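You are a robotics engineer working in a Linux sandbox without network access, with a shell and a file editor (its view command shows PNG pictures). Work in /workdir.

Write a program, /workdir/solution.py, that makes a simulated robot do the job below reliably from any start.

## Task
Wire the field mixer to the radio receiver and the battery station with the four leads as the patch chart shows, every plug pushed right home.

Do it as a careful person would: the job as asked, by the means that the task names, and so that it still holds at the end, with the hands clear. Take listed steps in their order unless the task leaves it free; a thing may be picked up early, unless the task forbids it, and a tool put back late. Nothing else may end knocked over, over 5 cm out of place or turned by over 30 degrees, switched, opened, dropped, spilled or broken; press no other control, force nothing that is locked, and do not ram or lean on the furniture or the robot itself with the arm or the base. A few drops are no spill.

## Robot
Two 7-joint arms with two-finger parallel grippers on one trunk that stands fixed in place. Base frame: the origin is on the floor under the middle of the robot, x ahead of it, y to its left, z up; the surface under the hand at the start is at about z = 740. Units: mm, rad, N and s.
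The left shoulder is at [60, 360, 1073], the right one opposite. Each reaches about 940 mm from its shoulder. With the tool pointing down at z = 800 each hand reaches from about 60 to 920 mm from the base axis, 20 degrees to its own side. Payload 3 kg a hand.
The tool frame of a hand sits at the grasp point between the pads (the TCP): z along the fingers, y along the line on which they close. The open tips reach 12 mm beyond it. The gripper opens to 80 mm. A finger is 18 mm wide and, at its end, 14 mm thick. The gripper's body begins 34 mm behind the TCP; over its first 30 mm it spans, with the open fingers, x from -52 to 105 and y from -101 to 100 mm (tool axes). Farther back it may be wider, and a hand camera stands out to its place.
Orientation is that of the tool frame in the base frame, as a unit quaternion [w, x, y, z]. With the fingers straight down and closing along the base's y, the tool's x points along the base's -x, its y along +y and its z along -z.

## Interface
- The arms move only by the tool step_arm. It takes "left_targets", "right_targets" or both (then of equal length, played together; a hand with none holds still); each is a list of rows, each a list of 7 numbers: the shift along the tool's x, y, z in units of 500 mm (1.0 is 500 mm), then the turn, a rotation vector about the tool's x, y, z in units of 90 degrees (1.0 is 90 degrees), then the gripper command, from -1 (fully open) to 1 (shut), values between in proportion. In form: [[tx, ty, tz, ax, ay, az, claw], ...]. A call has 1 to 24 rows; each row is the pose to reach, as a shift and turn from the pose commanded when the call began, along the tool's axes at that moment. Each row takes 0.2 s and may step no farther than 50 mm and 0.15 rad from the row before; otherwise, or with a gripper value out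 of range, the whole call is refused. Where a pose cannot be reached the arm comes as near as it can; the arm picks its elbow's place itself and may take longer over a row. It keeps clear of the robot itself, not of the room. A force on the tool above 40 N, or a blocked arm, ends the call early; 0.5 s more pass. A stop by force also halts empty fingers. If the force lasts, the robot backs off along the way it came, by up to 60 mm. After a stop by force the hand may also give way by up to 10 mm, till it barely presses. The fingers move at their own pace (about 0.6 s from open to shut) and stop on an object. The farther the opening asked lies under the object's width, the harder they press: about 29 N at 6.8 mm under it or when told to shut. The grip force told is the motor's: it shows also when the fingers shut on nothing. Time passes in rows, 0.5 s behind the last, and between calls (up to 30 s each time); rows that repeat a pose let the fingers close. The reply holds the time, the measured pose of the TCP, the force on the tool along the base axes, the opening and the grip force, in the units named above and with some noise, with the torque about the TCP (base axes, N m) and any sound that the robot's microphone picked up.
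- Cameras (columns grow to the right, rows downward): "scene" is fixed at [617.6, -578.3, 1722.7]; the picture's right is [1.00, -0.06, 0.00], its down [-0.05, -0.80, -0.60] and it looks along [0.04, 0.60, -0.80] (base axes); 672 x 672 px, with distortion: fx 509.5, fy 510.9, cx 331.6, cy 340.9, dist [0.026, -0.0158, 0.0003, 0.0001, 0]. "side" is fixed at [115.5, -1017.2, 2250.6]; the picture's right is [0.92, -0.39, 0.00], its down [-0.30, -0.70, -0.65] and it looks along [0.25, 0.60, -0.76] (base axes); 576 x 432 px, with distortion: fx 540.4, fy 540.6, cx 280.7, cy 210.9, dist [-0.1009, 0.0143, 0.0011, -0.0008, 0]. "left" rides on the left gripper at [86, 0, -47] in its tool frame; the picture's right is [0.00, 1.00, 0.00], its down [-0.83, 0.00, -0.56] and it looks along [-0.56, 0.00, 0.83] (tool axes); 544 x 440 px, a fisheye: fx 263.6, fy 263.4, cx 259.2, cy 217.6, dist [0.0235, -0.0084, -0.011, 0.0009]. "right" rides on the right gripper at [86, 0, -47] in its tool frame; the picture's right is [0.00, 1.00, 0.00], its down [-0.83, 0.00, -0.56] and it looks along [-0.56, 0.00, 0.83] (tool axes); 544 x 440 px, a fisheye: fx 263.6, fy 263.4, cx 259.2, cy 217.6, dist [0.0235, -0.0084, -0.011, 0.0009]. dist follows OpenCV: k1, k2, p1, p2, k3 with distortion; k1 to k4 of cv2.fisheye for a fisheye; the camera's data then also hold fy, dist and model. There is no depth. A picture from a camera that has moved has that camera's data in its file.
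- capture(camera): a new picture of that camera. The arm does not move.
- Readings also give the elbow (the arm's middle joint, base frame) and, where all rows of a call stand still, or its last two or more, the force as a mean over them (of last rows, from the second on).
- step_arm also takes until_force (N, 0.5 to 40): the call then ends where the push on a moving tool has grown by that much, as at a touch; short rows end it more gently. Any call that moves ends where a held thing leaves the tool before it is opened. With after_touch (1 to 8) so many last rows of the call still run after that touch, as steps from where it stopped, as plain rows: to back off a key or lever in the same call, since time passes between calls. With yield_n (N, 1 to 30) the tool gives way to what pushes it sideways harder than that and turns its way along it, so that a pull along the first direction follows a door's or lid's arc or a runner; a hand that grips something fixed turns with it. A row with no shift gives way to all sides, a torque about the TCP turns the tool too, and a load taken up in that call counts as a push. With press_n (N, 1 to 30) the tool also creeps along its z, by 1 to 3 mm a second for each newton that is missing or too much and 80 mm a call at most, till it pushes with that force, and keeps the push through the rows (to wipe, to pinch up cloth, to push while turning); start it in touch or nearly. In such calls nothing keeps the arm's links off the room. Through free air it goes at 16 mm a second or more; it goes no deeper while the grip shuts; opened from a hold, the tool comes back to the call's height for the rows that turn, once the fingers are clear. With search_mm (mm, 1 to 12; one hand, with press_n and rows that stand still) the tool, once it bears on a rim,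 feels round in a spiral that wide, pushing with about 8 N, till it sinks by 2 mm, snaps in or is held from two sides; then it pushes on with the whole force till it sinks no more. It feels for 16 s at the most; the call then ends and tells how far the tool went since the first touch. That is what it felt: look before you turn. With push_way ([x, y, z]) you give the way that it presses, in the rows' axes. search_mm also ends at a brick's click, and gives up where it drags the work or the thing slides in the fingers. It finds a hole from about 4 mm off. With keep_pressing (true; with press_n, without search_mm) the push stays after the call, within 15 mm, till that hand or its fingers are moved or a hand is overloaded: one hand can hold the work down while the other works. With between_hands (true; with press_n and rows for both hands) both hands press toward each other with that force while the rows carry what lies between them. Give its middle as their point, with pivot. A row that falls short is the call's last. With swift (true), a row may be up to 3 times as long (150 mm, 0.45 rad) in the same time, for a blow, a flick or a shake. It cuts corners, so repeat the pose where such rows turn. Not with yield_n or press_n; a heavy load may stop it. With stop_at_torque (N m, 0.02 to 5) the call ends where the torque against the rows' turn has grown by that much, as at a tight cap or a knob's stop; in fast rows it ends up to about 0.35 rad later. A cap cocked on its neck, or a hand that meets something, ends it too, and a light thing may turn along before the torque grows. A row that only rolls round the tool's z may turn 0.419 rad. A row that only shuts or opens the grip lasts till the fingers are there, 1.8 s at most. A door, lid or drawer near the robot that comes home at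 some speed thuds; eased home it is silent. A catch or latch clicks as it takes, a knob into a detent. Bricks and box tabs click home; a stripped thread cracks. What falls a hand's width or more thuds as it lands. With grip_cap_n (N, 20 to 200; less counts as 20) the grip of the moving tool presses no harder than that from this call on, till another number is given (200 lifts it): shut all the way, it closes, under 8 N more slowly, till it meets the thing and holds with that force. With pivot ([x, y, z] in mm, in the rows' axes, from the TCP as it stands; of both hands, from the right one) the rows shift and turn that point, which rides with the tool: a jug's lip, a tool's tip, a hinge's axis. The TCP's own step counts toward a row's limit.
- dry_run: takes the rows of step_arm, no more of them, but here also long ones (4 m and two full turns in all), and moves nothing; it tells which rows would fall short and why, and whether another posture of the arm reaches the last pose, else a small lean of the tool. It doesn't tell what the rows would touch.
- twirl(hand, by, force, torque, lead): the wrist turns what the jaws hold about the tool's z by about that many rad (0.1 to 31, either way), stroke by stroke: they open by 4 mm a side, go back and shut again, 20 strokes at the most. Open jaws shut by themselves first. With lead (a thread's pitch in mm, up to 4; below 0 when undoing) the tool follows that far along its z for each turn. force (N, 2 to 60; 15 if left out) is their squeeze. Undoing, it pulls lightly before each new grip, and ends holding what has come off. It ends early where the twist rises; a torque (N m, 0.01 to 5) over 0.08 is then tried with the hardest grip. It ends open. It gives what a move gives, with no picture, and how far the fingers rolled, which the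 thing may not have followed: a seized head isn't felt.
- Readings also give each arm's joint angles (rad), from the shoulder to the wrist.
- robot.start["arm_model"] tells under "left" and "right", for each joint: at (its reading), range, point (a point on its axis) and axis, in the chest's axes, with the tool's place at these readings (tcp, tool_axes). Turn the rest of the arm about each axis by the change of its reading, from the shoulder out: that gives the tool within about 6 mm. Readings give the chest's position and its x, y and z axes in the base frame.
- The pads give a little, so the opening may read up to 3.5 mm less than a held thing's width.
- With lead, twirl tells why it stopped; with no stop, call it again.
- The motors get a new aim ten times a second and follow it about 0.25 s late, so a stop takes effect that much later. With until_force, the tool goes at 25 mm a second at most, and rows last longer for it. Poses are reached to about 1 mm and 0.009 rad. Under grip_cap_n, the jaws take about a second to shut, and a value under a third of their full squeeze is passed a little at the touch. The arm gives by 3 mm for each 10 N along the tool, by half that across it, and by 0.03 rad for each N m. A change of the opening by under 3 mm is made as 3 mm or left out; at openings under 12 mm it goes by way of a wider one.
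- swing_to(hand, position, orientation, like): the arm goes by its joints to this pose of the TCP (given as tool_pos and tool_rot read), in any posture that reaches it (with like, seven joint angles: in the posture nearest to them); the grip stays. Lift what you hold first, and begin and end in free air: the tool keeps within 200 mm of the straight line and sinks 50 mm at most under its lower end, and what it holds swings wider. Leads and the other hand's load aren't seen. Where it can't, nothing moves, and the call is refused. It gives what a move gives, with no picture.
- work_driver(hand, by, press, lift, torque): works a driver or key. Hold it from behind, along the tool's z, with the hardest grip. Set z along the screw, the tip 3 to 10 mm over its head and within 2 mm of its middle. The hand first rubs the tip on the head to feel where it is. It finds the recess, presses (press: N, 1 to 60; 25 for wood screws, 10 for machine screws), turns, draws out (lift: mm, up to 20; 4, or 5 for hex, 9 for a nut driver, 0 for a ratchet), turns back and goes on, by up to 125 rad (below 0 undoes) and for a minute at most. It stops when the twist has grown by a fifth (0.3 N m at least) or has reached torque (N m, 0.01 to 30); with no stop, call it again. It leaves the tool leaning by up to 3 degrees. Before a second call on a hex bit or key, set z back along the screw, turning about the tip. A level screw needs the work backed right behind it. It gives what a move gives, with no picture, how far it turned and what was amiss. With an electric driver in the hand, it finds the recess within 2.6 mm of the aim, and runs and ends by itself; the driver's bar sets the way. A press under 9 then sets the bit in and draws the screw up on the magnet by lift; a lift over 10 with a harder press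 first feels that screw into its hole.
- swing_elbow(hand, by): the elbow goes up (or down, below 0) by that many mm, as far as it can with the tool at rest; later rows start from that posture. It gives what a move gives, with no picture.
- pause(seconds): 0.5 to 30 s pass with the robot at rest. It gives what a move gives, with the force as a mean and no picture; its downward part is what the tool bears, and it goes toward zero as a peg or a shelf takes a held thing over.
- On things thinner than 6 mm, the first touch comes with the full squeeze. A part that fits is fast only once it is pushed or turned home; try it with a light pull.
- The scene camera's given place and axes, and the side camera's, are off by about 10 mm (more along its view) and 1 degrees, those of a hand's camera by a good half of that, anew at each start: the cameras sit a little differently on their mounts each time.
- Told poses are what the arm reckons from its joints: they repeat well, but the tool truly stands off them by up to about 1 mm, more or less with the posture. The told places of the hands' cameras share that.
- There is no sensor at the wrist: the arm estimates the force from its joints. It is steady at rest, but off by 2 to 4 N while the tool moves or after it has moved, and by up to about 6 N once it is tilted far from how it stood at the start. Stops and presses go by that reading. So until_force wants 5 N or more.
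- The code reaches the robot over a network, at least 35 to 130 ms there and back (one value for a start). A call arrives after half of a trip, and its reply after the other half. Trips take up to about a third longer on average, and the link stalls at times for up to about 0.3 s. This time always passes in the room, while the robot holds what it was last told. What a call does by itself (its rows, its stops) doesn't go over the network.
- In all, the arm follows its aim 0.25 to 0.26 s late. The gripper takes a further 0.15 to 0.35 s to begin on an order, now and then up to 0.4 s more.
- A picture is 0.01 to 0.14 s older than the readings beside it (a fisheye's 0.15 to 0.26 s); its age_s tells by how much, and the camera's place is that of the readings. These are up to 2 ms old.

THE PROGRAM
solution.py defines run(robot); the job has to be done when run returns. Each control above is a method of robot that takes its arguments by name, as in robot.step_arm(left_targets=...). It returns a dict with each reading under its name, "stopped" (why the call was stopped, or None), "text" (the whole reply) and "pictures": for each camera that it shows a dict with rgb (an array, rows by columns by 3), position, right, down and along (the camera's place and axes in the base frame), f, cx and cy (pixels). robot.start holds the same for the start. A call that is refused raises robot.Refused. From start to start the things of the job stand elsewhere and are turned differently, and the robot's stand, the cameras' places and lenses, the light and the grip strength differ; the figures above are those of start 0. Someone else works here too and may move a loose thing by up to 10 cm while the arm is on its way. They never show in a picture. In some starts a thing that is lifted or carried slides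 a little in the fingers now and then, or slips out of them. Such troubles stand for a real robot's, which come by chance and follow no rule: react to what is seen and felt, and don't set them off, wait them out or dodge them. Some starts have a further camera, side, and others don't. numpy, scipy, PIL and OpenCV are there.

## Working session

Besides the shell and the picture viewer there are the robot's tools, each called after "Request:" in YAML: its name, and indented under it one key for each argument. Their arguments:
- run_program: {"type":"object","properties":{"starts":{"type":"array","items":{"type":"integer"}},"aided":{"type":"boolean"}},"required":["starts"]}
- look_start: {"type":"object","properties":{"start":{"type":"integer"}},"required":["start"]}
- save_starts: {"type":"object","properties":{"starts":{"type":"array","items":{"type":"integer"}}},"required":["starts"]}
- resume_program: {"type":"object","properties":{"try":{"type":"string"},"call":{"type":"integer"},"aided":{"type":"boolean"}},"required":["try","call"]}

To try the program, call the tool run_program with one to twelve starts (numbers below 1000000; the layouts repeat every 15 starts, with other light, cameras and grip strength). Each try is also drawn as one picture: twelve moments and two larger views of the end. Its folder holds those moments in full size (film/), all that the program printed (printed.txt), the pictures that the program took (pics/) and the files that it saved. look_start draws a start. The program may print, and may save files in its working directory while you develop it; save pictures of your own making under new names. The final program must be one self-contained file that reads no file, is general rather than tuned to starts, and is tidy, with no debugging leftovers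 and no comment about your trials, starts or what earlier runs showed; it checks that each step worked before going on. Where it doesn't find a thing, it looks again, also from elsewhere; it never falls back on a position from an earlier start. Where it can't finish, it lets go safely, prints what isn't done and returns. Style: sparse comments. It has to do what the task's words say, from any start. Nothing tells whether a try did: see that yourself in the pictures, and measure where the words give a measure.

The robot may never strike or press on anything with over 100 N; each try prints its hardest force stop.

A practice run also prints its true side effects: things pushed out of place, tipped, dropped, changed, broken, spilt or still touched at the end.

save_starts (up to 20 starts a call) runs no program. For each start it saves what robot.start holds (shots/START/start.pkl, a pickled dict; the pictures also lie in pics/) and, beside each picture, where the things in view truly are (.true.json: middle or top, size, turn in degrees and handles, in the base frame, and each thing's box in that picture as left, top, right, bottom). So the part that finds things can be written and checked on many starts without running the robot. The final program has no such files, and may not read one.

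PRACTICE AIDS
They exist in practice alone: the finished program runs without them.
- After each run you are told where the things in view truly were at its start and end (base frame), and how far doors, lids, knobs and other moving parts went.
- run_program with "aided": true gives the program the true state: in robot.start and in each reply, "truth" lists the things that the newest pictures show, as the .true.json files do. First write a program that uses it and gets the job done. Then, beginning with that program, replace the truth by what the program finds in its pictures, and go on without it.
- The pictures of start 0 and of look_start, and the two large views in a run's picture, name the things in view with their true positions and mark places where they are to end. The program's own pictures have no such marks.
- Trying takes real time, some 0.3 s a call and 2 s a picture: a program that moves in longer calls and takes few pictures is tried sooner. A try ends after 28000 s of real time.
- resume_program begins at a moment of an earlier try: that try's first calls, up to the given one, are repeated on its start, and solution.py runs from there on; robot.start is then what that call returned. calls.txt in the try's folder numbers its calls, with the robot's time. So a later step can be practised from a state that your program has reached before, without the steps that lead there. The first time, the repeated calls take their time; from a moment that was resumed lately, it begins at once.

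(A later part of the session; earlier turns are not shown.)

Request:
run_program:
  starts: [54,66,47,63]
  aided: true

```text
start 54: the program ran to its end; ended at 912 s after 467 calls; force stops 1, the hardest at 40 N; side effects: none; picture: runs/037_start54/film.png
truly, at the start (base frame, mm): red lead middle [663.0, 826.0, 743.0]; red plug middle [705.0, 700.0, 747.0], turned 26.0 degrees; red plug middle [743.0, 720.0, 747.0], turned 26.0 degrees; blue lead middle [525.0, 723.0, 743.0]; blue plug middle [498.0, 593.0, 747.0], turned -4.0 degrees; blue plug middle [540.0, 591.0, 747.0], turned -4.0 degrees; yellow lead middle [829.0, -404.0, 743.0]; yellow plug middle [841.0, -280.0, 746.0], turned 166.0 degrees; yellow plug middle [882.0, -291.0, 746.0], turned 166.0 degrees; white lead middle [759.0, -357.0, 743.0]; white plug middle [759.0, -234.0, 746.0], turned 171.0 degrees; white plug middle [801.0, -241.0, 746.0], turned 171.0 degrees; work board middle [733.0, 231.0, 745.0], turned -89.0 degrees
truly, at the end (base frame, mm): red lead middle [663.0, 826.0, 743.0]; red plug middle [705.0, 700.0, 747.0], turned 26.0 degrees; red plug middle [743.0, 720.0, 747.0], turned 26.0 degrees; blue lead middle [433.0, 402.0, 749.0]; blue plug middle [557.0, 339.0, 747.0], turned -126.0 degrees; blue plug middle [528.0, 435.0, 747.0], turned -45.0 degrees; yellow lead middle [829.0, -404.0, 743.0]; yellow plug middle [841.0, -280.0, 746.0], turned 166.0 degrees; yellow plug middle [882.0, -291.0, 746.0], turned 166.0 degrees; white lead middle [759.0, -357.0, 743.0]; white plug middle [759.0, -234.0, 746.0], turned 171.0 degrees; white plug middle [801.0, -241.0, 746.0], turned 171.0 degrees; work board middle [735.0, 231.0, 745.0], turned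 -89.0 degrees; radio receiver middle [819.0, 487.0, 826.0], turned -88.0 degrees; field mixer middle [820.0, 232.0, 793.0], turned -89.0 degrees

start 66: the program ran to its end; ended at 884 s after 465 calls; force stops 0; side effects: none; picture: runs/037_start66/film.png
truly, at the start (base frame, mm): red lead middle [683.0, 863.0, 743.0]; red plug middle [692.0, 736.0, 747.0], turned 11.0 degrees; red plug middle [733.0, 736.0, 747.0], turned 17.0 degrees; blue lead middle [619.0, 870.0, 743.0]; blue plug middle [602.0, 738.0, 747.0], turned 0.0 degrees; blue plug middle [644.0, 740.0, 747.0], turned 2.0 degrees; yellow lead middle [823.0, -394.0, 743.0]; yellow plug middle [864.0, -276.0, 746.0], turned 153.0 degrees; yellow plug middle [901.0, -297.0, 746.0], turned 153.0 degrees; white lead middle [660.0, -417.0, 743.0]; white plug middle [658.0, -294.0, 746.0], turned 172.0 degrees; white plug middle [699.0, -301.0, 746.0], turned 172.0 degrees; battery station middle [730.0, -24.0, 797.0], turned -89.0 degrees; field mixer middle [727.0, 226.0, 793.0], turned -89.0 degrees; work board middle [642.0, 225.0, 745.0], turned -89.0 degrees; radio receiver middle [725.0, 481.0, 826.0], turned -89.0 degrees
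truly, at the end (base frame, mm): red lead middle [683.0, 863.0, 743.0]; red plug middle [692.0, 736.0, 747.0], turned 11.0 degrees; red plug middle [733.0, 736.0, 747.0], turned 17.0 degrees; blue lead middle [325.0, 388.0, 744.0]; blue plug middle [436.0, 419.0, 748.0], turned -36.0 degrees; blue plug middle [449.0, 338.0, 747.0], turned -116.0 degrees; yellow lead middle [823.0, -394.0, 743.0]; yellow plug middle [864.0, -276.0, 746.0], turned 153.0 degrees; yellow plug middle [901.0, -297.0, 746.0], turned 153.0 degrees; white lead middle [660.0, -417.0, 743.0]; white plug middle [658.0, -294.0, 746.0], turned 172.0 degrees; white plug middle [699.0, -301.0, 746.0], turned 172.0 degrees; work board middle [643.0, 225.0, 745.0], turned -89.0 degrees; radio receiver middle [727.0, 480.0, 826.0], turned -88.0 degrees; field mixer middle [728.0, 226.0, 793.0], turned -89.0 degrees

start 47: the program ran to its end; ended at 943 s after 476 calls; force stops 0; side effects: none; picture: runs/037_start47/film.png
truly, at the start (base frame, mm): red lead middle [636.0, 837.0, 743.0]; red plug middle [700.0, 721.0, 747.0], turned 37.0 degrees; red plug middle [733.0, 747.0, 747.0], turned 37.0 degrees; blue lead middle [530.0, 876.0, 743.0]; blue plug middle [524.0, 743.0, 747.0], turned 5.0 degrees; blue plug middle [566.0, 748.0, 747.0], turned 5.0 degrees; yellow lead middle [859.0, -322.0, 743.0]; yellow plug middle [851.0, -197.0, 746.0], turned 175.0 degrees; yellow plug middle [893.0, -201.0, 746.0], turned 175.0 degrees; white lead middle [722.0, -329.0, 743.0]; white plug middle [689.0, -211.0, 746.0], turned -173.0 degrees; white plug middle [731.0, -207.0, 746.0], turned -173.0 degrees; battery station middle [745.0, 12.0, 797.0], turned -90.0 degrees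; work board middle [660.0, 262.0, 745.0], turned -90.0 degrees; field mixer middle [745.0, 262.0, 793.0], turned -90.0 degrees
truly, at the end (base frame, mm): red lead middle [636.0, 837.0, 743.0]; red plug middle [700.0, 721.0, 747.0], turned 37.0 degrees; red plug middle [733.0, 747.0, 747.0], turned 37.0 degrees; blue lead middle [348.0, 433.0, 744.0]; blue plug middle [456.0, 461.0, 747.0], turned -40.0 degrees; blue plug middle [471.0, 379.0, 747.0], turned -118.0 degrees; yellow lead middle [859.0, -322.0, 743.0]; yellow plug middle [851.0, -197.0, 746.0], turned 175.0 degrees; yellow plug middle [893.0, -201.0, 746.0], turned 175.0 degrees; white lead middle [722.0, -329.0, 743.0]; white plug middle [689.0, -211.0, 746.0], turned -173.0 degrees; white plug middle [731.0, -207.0, 746.0], turned -173.0 degrees; work board middle [662.0, 262.0, 745.0], turned -90.0 degrees; radio receiver middle [750.0, 516.0, 826.0], turned -88.0 degrees; field mixer middle [747.0, 262.0, 793.0], turned -90.0 degrees

start 63: the program ran to its end; ended at 890 s after 466 calls; force stops 1, the hardest at 40 N; side effects: none; picture: runs/037_start63/film.png
truly, at the start (base frame, mm): red lead middle [637.0, 915.0, 743.0]; red plug middle [624.0, 783.0, 747.0], turned 2.0 degrees; red plug middle [666.0, 786.0, 747.0], turned 2.0 degrees; blue lead middle [489.0, 828.0, 743.0]; blue plug middle [428.0, 710.0, 747.0], turned -20.0 degrees; blue plug middle [468.0, 697.0, 747.0], turned -20.0 degrees; yellow lead middle [786.0, -275.0, 745.0]; yellow plug middle [836.0, -161.0, 746.0], turned 146.0 degrees; yellow plug middle [870.0, -185.0, 746.0], turned 147.0 degrees; white lead middle [776.0, -301.0, 744.0]; white plug middle [690.0, -211.0, 746.0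], turned -147.0 degrees; white plug middle [728.0, -189.0, 746.0], turned -55.0 degrees; radio receiver middle [762.0, 538.0, 826.0], turned -91.0 degrees; work board middle [673.0, 284.0, 745.0], turned -91.0 degrees; field mixer middle [758.0, 283.0, 793.0], turned -91.0 degrees; battery station middle [754.0, 33.0, 797.0], turned -91.0 degrees
truly, at the end (base frame, mm): red lead middle [637.0, 915.0, 743.0]; red plug middle [624.0, 783.0, 747.0], turned 2.0 degrees; red plug middle [666.0, 786.0, 747.0], turned 2.0 degrees; blue lead middle [359.0, 456.0, 744.0]; blue plug middle [470.0, 487.0, 748.0], turned -37.0 degrees; blue plug middle [482.0, 405.0, 747.0], turned -117.0 degrees; yellow lead middle [786.0, -275.0, 745.0]; yellow plug middle [836.0, -161.0, 746.0], turned 146.0 degrees; yellow plug middle [870.0, -185.0, 746.0], turned 147.0 degrees; white lead middle [776.0, -301.0, 744.0]; white plug middle [690.0, -211.0, 746.0], turned -147.0 degrees; white plug middle [728.0, -189.0, 746.0], turned -55.0 degrees; work board middle [674.0, 285.0, 745.0], turned -91.0 degrees; radio receiver middle [766.0, 538.0, 826.0], turned -90.0 degrees; field mixer middle [759.0, 283.0, 793.0], turned -91.0 degrees
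```

```bash
cd /workdir; grep -hE "^# (-----|result)" runs/037_start*/dbg.txt | cut -c1-220; cat dev/t_x.py
```

```text
# ----- 5 10.50 0.80
# result 9.8/7/0.9 9.1/6/1.3 8.3/8/1.7 6.1/5/0.5 3.8/1/-0.0 1.6/4/0.3 -0.6/5/0.2 -2.5/2/0.2* -3.0/8/2.2 | gap -0.27 moved [1.11 0.86 0.23]
# ----- 5 13.50 0
# result 9.4/5/1.8 8.0/8/2.8 6.9/11/3.4 5.8/11/3.0 4.5/7/2.5 2.2/7/2.1 0.1/8/1.9 -1.9/5/1.3 -4.6/6/0.9* -5.6/6/1.2 | gap 0.29 moved [1.79 0.67 0.66]
# ----- 9 11.50 0.50
# result 10.0/3/1.3 8.6/9/2.4 7.7/8/2.3 6.9/9/2.7 6.0/8/2.8 4.9/11/3.1 3.7/6/2.6 0.8/5/1.9 -1.4/5/2.1 -4.1/6/1.9 -6.8/4/1.4* | gap -0.06 moved [ 2.96 -2.75  1.53]
# ----- 5 16 0
# result 9.9/6/1.3 8.4/10/2.3 7.3/14/2.9 6.7/10/3.0 3.5/5/1.4 1.3/5/1.7 -1.3/6/1.6 -3.9/7/1.5* -4.1/10/2.3 | gap 0.16 moved [2.01 0.77 0.02]
# ----- 3 12 0.50
# result 8.1/2/0.3 6.8/8/1.5 5.9/8/1.8 5.3/9/2.5 4.7/11/3.0 2.5/9/1.4 1.4/7/1.7 -0.2/8/2.2 -2.7/10/1.7 -4.3/7/1.7 -6.1/9/2.3* | gap 0.39 moved [4.11 0.19 0.18]
# ----- 5 12 0.50
# result 8.4/8/2.3 7.5/8/2.6 7.0/7/3.3 4.2/3/2.0 1.3/4/1.5 -0.7/4/1.9 -3.3/5/1.7* -4.0/5/2.5 | gap -0.19 moved [2.08 0.23 0.21]
# ----- 5 10.50 0.80
# result 10.5/4/-0.1 9.4/8/0.6 8.4/8/0.4 7.9/6/1.0 6.9/10/1.6 6.0/7/1.2 5.1/11/2.1 2.3/5/0.1 -0.0/4/0.2 -2.2/4/0.5 -5.1/5/0.1* -5.8/11/1.1 | gap -0.41 moved [1.33 0.53 0.5 ]
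# ----- 5 13.50 0
# result 7.7/3/0.9 6.2/8/1.9 4.8/7/2.0 2.1/5/1.1 -0.8/1/0.7 -2.7/6/1.3 -4.3/5/1.8 -7.0/8/1.6* | gap 0.09 moved [2.23 0.67 0.3 ]
# ----- 9 11.50 0.50
# result 8.8/3/1.5 6.9/4/2.0 5.0/7/2.3 3.7/6/2.4 1.5/6/1.8 -1.3/3/0.8 -3.4/3/1.2 -6.0/5/1.1 | gap 2.52 moved [2.83 0.37 0.61]
# ----- 5 16 0
# result 7.7/5/0.8 6.4/9/2.0 3.0/5/0.8 0.1/6/0.5 -2.3/5/0.5 -4.9/3/0.4* -6.0/6/1.5 | gap -0.17 moved [1.94 0.69 0.3 ]
# ----- 3 12 0.50
# result 8.2/4/1.4 6.9/6/2.2 5.7/9/2.5 3.5/3/1.4 1.1/5/1.5 -1.0/6/1.5 -2.6/8/1.8 -4.6/6/1.2* -5.5/7/1.6 | gap -0.22 moved [2.02 0.8  0.86]
# ----- 5 12 0.50
# result 8.2/4/1.2 6.7/7/1.9 5.6/9/2.1 3.1/5/0.6 0.6/6/0.3 -1.3/4/0.4 -3.7/1/0.5 -6.1/4/0.5* | gap -0.60 moved [2.41 0.81 0.13]
# ----- 5 10.50 0.80
# result 10.1/5/1.5 9.4/8/2.3 7.3/3/0.8 5.0/3/0.5 2.7/4/0.4 0.7/4/0.1 -0.8/3/0.6* -1.7/8/1.8 | gap -0.26 moved [ 0.76 -0.36  0.13]
# ----- 5 13.50 0
# result 9.3/6/1.3 8.0/9/2.1 6.9/10/2.4 6.2/10/2.8 3.4/6/1.1 1.6/6/1.5 -0.7/5/1.3 -3.4/4/1.0* -4.6/6/1.6 | gap 0.01 moved [ 2.12 -0.36  1.28]
# ----- 9 11.50 0.50
# result 9.6/4/0.9 8.7/8/1.9 7.5/9/1.9 5.1/3/0.3 3.0/5/0.7 0.5/6/0.3 -1.2/5/0.2 -2.8/5/0.7* -3.0/9/2.0 | gap -0.31 moved [ 0.89 -0.31  1.21]
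# ----- 5 16 0
# result 10.0/4/2.2 8.2/9/2.9 5.8/7/2.6 2.7/6/2.0 0.3/5/2.1 -2.6/6/1.7* -3.1/7/2.6 | gap -0.24 moved [ 1.9  -0.22 -0.1 ]
# ----- 3 12 0.50
# result 8.9/2/-0.2 7.6/4/1.0 6.4/8/2.0 5.5/10/2.3 2.8/3/0.5 0.2/4/0.4 -2.1/6/0.6 -4.0/5/0.6* -4.7/8/1.4 | gap -0.40 moved [ 3.57  0.21 -0.09]
# ----- 5 12 0.50
# result 9.0/7/1.4 8.1/8/2.0 5.7/3/0.8 3.5/5/1.1 0.8/3/0.5 -1.4/3/0.8* -2.4/9/1.8 | gap -0.24 moved [1.03 0.13 0.13]
# ----- 5 10.50 0.80
# result 10.1/3/1.1 8.8/10/1.8 8.3/6/1.6 7.4/7/2.2 4.0/1/0.0 1.6/2/0.1 -0.7/2/0.2 -3.1/1/0.3* -4.1/6/1.8 | gap -0.03 moved [ 1.5  -1.04  0.56]
# ----- 5 13.50 0
# result 9.3/5/1.0 8.2/8/2.2 6.8/9/2.3 4.1/5/0.9 1.8/4/1.0 -0.8/5/1.0 -3.2/4/1.0* -3.4/7/2.6 | gap -0.25 moved [ 2.27 -0.4  -0.02]
# ----- 9 11.50 0.50
# result 10.1/6/2.4 7.5/4/1.5 5.3/2/1.3 2.4/1/0.9 0.0/-0/1.0* -0.9/8/2.6 | gap 0.21 moved [-0.35  0.24  0.24]
# ----- 5 16 0
# result 9.4/4/1.4 8.2/9/2.7 4.7/4/1.2 2.7/4/1.7 0.1/2/1.6 -2.8/4/1.2* -3.1/7/2.8 | gap 0.33 moved [ 1.76 -0.19  0.05]
# ----- 3 12 0.50
# result 9.4/4/0.9 7.7/10/1.5 7.3/8/1.5 6.7/8/2.4 3.9/4/1.2 1.7/5/1.4 -0.8/6/1.3 -2.9/6/1.2* -4.0/4/1.4 | gap -0.38 moved [ 2.91 -0.28 -0.11]
# ----- 5 12 0.50
# result 8.8/6/0.8 7.9/7/1.7 6.7/8/1.8 4.3/3/0.6 1.6/4/0.4 -1.2/6/0.2 -3.1/3/0.2* -3.6/9/1.8 | gap -0.22 moved [ 2.09 -0.8   0.38]
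VARIANTS = [(5,10.5,0.8),(5,13.5,0),(9,11.5,0.5),(5,16,0),(3,12,0.5),(5,12,0.5)]
def work_home(self, arm, end, hole):
    dev = self.devices[end[0]]; inward = way(dev.heading)
    A, push, rise = VARIANTS.pop(0); log("-----", A, push, rise)
    def gap(): return self.standing_out(arm, end, hole)
    cycle = [A/2, A, A/2, 0, -A/2, -A, -A/2, 0] * 2 if A > 7 else [A, 0, -A, 0] * 3
    row = []; snapped = 0; before = dev.place.copy()
    for k in range(14):
        if k > 2 and arm.exerted() @ inward > 6.5 and not snapped: push += rise
        arm.press(dev.heading, cycle, 10.5 if snapped else push)
        row.append(f"{gap():.1f}/{arm.exerted() @ inward:.0f}/{(arm.aim - arm.pose)[:3] @ inward:.1f}" + "*" * ("snap" in arm.text))
        snapped += snapped > 0 or "snap" in arm.text
        if snapped > 1 or gap() < -6: break
    eased = arm.pose_for(arm.holding().point(0.5), dev.heading)
    arm.play(arm.path(arm.aim, eased) + [eased])
    self.let_go(arm)
    self.inspect([end])
    log("result", " ".join(row), "| gap", self.gaps.get(end), "moved", (dev.place - before)[[0,1,3]])
    self.take_hold(arm, end)
    for _ in range(22):
        if self.standing_out(arm, end, self.socket(end)) < arm.held.kind.pin + 4:
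            arm.press(dev.heading, WIGGLE, -PUSH)
    arm.go(shifted(arm.pose, -inward * 30))
    del self.gaps[end]
    self.put_down(arm, end)
Job.work_home = work_home
def run(robot):
    job = restore(Job(robot))
    job.attempt(job.survey)
    arm, end = job.left, ("receiver", "B")
    plug = max(job.find("blue", end), key=lambda p: job.spare_for(arm, p))
    job.pick(arm, plug); job.spread(arm, end); job.insert(arm, end)
    while VARIANTS:
        plug = max(job.find("blue", end), key=lambda p: p.place[1])
        job.pick(arm, plug); job.insert(arm, end)
```

```bash
cd /workdir/dev; wc -l p/*.py; cat p/10_base.py
```

```text
   64 p/00_dbg.py
  275 p/10_base.py
  160 p/20_rings.py
   46 p/30_chart.py
  143 p/40_plugs.py
  519 p/50_job.py
 1207 total
"""Wires the field mixer to the radio receiver and the battery station as the patch chart shows.

Lengths are in mm and angles in degrees. A pose is (x, y, z, heading, lean, roll): heading is the
way a held plug points, lean tips the hand back from it, and roll turns the hand about it.
"""
import collections
import itertools

import cv2
import numpy as np
from scipy import ndimage
from scipy.optimize import least_squares
from scipy.spatial.transform import Rotation

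UP = np.array([0.0, 0.0, 1.0])
FLIP = np.diag([-1.0, 1.0, -1.0])
TABLE = 740.0
BOARD_THICKNESS = 11.0
SOCKET_HEIGHT = 51.0
RING_RADIUS, RING_SCORE = 10.6, 0.2

# Sockets from left to right, as on the chart, each with its offset from the middle of the face.
SOCKETS = {
    "receiver": {"A": 35.0, "B": -35.0},
    "mixer": {"IN 1": 100.0, "IN 2": 60.0, "IN 3": 20.0, "IN 4": -20.0, "TC": -60.0, "DC": -100.0},
    "station": {"TC": 35.0, "DC": -35.0},
}
DEVICE_OFFSETS = {"receiver": 260.0, "mixer": 0.0, "station": -250.0}

# Mixes are weights of red, green and blue that are all high on that colour alone.
Kind = collections.namedtuple("Kind", "radius pin_radius pin mixes")
KINDS = {
    "white": Kind(6.0, 2.75, 10.0, ((0.0, 0.0, 0.6), (0.6, 0.0, 0.0))),
    "yellow": Kind(6.0, 1.75, 14.0, ((-0.8, 1.7, -0.9), (0.0, 1.0, -1.0))),
    "blue": Kind(7.0, 3.2, 30.0, ((0.0, -2.2, 2.2), (-1.8, 0.0, 1.8))),
    "red": Kind(7.0, 3.2, 30.0, ((1.7, -4.25, 2.55), (1.9, -1.9, 0.0))),
}
BARREL, BOOT_RADIUS = 30.0, 3.5
HOME_GAP = 1.8
# A push of this many N doesn't shove a device; twisting lets the plug slip past the socket's spring under it.
PUSH, WIGGLE = 10.5, (5, 0, -5, 0) * 3

LEAN = 8.0
GRIP_BACK = 22.0
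IN_HAND = np.array([0.0, 0.0, 0.0, 0.0, LEAN, 0.0])
TRAVEL_HEIGHT = 960.0
TIME_LIMIT = 2700.0
LOOKOUTS = ((520, 720), (690, -310), (480, 420), (480, 130), (480, -80), (430, -330), (720, 700), (380, 750))


class Setback(Exception):
    """A step did not work out."""


def way(heading):
    return np.array([np.cos(np.radians(heading)), np.sin(np.radians(heading)), 0.0])


def heading_of(vector):
    return np.degrees(np.arctan2(vector[1], vector[0]))


def wrap(angle):
    return (angle + 180.0) % 360.0 - 180.0


def pose_at(point, heading, lean=0.0, roll=0.0):
    return np.array([*point, heading, lean, roll], float)


def shifted(pose, shift):
    return pose + [*shift, 0, 0, 0]


def fingertip_drop(lean):
    """How far the fingers' lowest corner lies under the TCP."""
    return 12 * np.cos(np.radians(lean)) + 9 * abs(np.sin(np.radians(lean)))


def camera_axes(picture):
    u, _, v = np.linalg.svd(np.array([picture["right"], picture["down"], picture["along"]]).T)
    return u @ v


def attitude(pose):
    return Rotation.from_euler("ZYX", [pose[3], -pose[4], pose[5]], degrees=True).as_matrix() @ FLIP


class View:
    """A hand camera's picture; mount holds the camera's shift from the TCP and a correction of its axes."""

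    def __init__(self, picture, mount, white, pose):
        self.picture, self.mount, self.pose = picture, mount, pose
        self.rgb = (picture["rgb"] / white).astype(np.float32)
        self.gray = self.rgb.mean(2)
        self.told = camera_axes(picture)

    def frame(self, mount=None):
        mount = self.mount if mount is None else mount
        return self.pose[:3] + self.told @ mount[:3], self.told @ Rotation.from_rotvec(mount[3:]).as_matrix()

    def project(self, points, mount=None):
        eye, axes = self.frame(mount)
        q, lens = (points - eye) @ axes, self.picture
        r = np.hypot(q[..., 0], q[..., 1]) + 1e-9
        angle = np.arctan2(r, q[..., 2])
        near = np.minimum(angle, 1.25) ** 2
        gain = angle * (1 + sum(k * near ** (i + 1) for i, k in enumerate(lens["dist"]))) / r
        return np.stack([lens["f"] * gain * q[..., 0] + lens["cx"], lens["fy"] * gain * q[..., 1] + lens["cy"]], -1)

    def amount(self, colour):
        return np.maximum((self.rgb @ np.float32(KINDS[colour].mixes).T).min(2), 0)

    def sample(self, image, points):
        return cv2.remap(image, self.project(points).astype(np.float32), None, cv2.INTER_CUBIC)


class Arm:
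    def __init__(self, robot, name):
        self.robot, self.name = robot, name
        self.side = 1 if name == "left" else -1
        self.shoulder = np.array(robot.start["arm_model"][name]["point"][0]) + robot.start["chest position"]
        self.aim, self.held, self.tare = np.zeros(6), None, np.zeros(3)
        self.read(robot.start)
        self.aim, self.width = self.pose, min(80.0, self.opening)
        picture = robot.start["pictures"][name]
        self.told_mount = np.r_[camera_axes(picture).T @ (picture["position"] - self.pose[:3]), 0, 0, 0]
        self.mount, self.white = self.told_mount.copy(), np.full(3, 105.0)

    def read(self, reply):
        w, *xyz = reply[self.name + "_tool_rot"]
        turn = Rotation.from_matrix(Rotation.from_quat([*xyz, w]).as_matrix() @ FLIP)
        heading, pitch, roll = turn.as_euler("ZYX", degrees=True)
        self.pose = pose_at(reply[self.name + "_tool_pos"], self.aim[3] + wrap(heading - self.aim[3]), -pitch, roll)
        self.force = np.array(reply[self.name + "_ft_force"], float)
        self.joints = np.degrees(reply[self.name + "_joint angles"])
        self.opening, self.time = reply[self.name + "_opening"], reply["t"]
        self.stopped, self.text = reply.get("stopped"), reply.get("text", "")
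        log_read(self, reply)  #DBG

    def play(self, poses, **options):
        """Runs through the poses from the last aim on; tells whether it got to the end."""
        for first in range(0, len(poses), 24):
            part, axes = poses[first:first + 24], attitude(self.aim)
            rows = [[*(axes.T @ (pose[:3] - self.aim[:3]) / 500),
                     *(Rotation.from_matrix(axes.T @ attitude(pose)).as_rotvec() / (np.pi / 2)),
                     1 - self.width / 40] for pose in part]
            reply = self.robot.step_arm(**{self.name + "_targets": np.array(rows).tolist()}, **options)
            self.aim = (self.aim + part[-1]) / 2 if reply["stopped"] else part[-1]
            self.read(reply)
            if self.stopped or "press_n" in options:
                self.aim = self.pose
            if self.stopped:
                return False
        return True

    def path(self, start, end, step=45.0, eased=False):
        change = end - start
        count = max(1, np.linalg.norm(change[:3]) / step, np.abs(change[3:]).sum() / 8)
        share = np.linspace(0, 1, int(np.ceil(count * (np.pi / 2 if eased else 1))) + 1)[1:]
        if eased:
            share = (1 - np.cos(np.pi * share)) / 2
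        return [start + change * s for s in share]

    def move(self, *poses, step=45.0, eased=False, settle=0, **options):
        """Moves through free air, from the measured pose on."""
        self.aim = self.pose
        rows = []
        for start, end in zip((self.aim, *poses), poses):
            rows += self.path(start, end, step, eased)
        return self.play(rows + rows[-1:] * settle, **options)

    def go(self, *poses, **options):
        if not self.move(*poses, **options):
            raise Setback(f"the {self.name} hand was stopped: {self.stopped}")
        if np.linalg.norm(self.pose[:3] - poses[-1][:3]) > 12 or abs(self.pose[3] - poses[-1][3]) > 8:
            raise Setback(f"the {self.name} hand fell short")

    def swing(self, pose):
        """Goes to a pose in free air by the joints, with the elbow up; straight moves alone let it wander off."""
        bearing = heading_of(pose[:3] - self.shoulder)
        like = np.radians([-self.side * bearing, 20, 0, 115, 0, 50, self.side * (pose[3] - bearing)])
        turn = np.roll(Rotation.from_matrix(attitude(pose)).as_quat(), 1)
        try:
            reply = self.robot.swing_to(hand=self.name, position=pose[:3].tolist(), orientation=turn.tolist(), like=like.tolist())
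        except self.robot.Refused as refusal:  #DBG
            log("swing refused", refusal); return self.go(pose)  #DBG
        except self.robot.Refused:
            return self.go(pose)
        self.aim = pose
        self.read(reply)
        if self.stopped:
            raise Setback(f"the {self.name} hand was stopped: {self.stopped}")

    def raise_elbow(self):
        self.read(self.robot.swing_elbow(hand=self.name, by=300))

    def grip(self, width):
        self.width = width
        self.play([self.aim])

    def lower(self, pose):
        """Feels its way down till the fingertips touch what lies under the pose, then eases them off it."""
        self.go(shifted(pose, UP * 22), settle=1)
        if not any(self.move(shifted(pose, UP * 5), step=4, until_force=8) for _ in range(2)):
            raise Setback(f"something is under the {self.name} hand's fingers")
        if np.linalg.norm(self.pose[:2] - pose[:2]) > 4:
            raise Setback(f"the {self.name} hand fell short")
        self.tare = self.force
        for depth in (-2, 0.5, 3, 5.5, 8):
            self.play([shifted(pose, -UP * depth)] * 3)
            log("push down", depth, self.pose[2] - pose[2], self.exerted())  #DBG
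            if self.stopped or self.exerted()[2] < -4 and self.pose[2] - self.aim[2] > 1.3:
                break
        touch = self.pose[2] - pose[2]
        self.play([shifted(pose, UP * (touch + 1.2))] * 2)
        log("lower", touch, self.pose - pose, self.force, (self.stopped or "")[:70])  #DBG
        return self.pose[2] - pose[2] - touch

    def exerted(self):
        return self.tare - self.force

    def press(self, heading, twists, push=PUSH):
        """Steps the held plug towards that push along the heading, through the twists, easing any side load."""
        along, exerted = way(heading), self.exerted()
        aside = along * (exerted @ along) - exerted
        aside *= (abs(exerted @ along) > 3.5) * np.clip(1 - 1 / (np.linalg.norm(aside) + 1e-9), 0, 1)
        step = along * np.clip((push - exerted @ along) / 3.5, -3, 2.5) + np.clip(aside / 4, -1, 1)
        front = self.held.carried(IN_HAND, self.aim).place[:3]
        shares = np.linspace(0, 1, len(twists) + 1)[1:]
        rows = [self.pose_for(front + step * share, heading, twist) for share, twist in zip(shares, twists)]
        return self.play(rows + rows[-1:] * 2)

    def back_off(self, distance):
        """Draws the fingers back along their length."""
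        self.go(shifted(self.pose, -distance * attitude(self.pose)[:, 2]), step=15)

    def spare_reach(self, pose):
        """How much farther from or nearer to the shoulder the wrist could go at that pose."""
        axis = attitude(pose)[:, 2]
        wrist = pose[:3] - 207 * axis - self.shoulder
        outward = wrist - axis * (wrist @ axis)
        distance = np.linalg.norm(wrist - 88 * outward / np.linalg.norm(outward))
        return min(719 - distance, distance - 218)

    def within_reach(self, pose, spare=15):
        offset = pose[:3] - self.shoulder
        step = way(heading_of(offset)) * (4 if np.linalg.norm(offset[:2]) < 450 else -4)
        for _ in range(100):
            if self.spare_reach(pose) < spare:
                pose = shifted(pose, step)
        return pose

    def nearest_heading(self, point, heading):
        """The heading, or the nearest to it, that the wrist can turn to at that point."""
        middle = heading_of(point - self.shoulder) - 45 * self.side
        return middle + np.clip(wrap(heading - middle), -155, 155)

    def pose_for(self, front, heading, twist=0.0, held=None):
        """The pose that holds the plug level with the front of its barrel at that point."""
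        held = held or self.held
        turn = Rotation.from_euler("ZX", [heading, twist], degrees=True).as_matrix() @ held.axes.T
        yaw, pitch, roll = Rotation.from_matrix(turn @ attitude(IN_HAND) @ FLIP).as_euler("ZYX", degrees=True)
        return pose_at(front - turn @ held.place[:3], heading + wrap(yaw - heading), -pitch, roll)

    def holding(self):
        """The held plug as it stands now."""
        return self.held.carried(IN_HAND, self.pose)

    def look(self, tag=""):
        reply = self.robot.capture(camera=self.name)
        log_picture(self, reply, tag)  #DBG
        return View(reply["pictures"][self.name], self.mount, self.white, self.pose)
```

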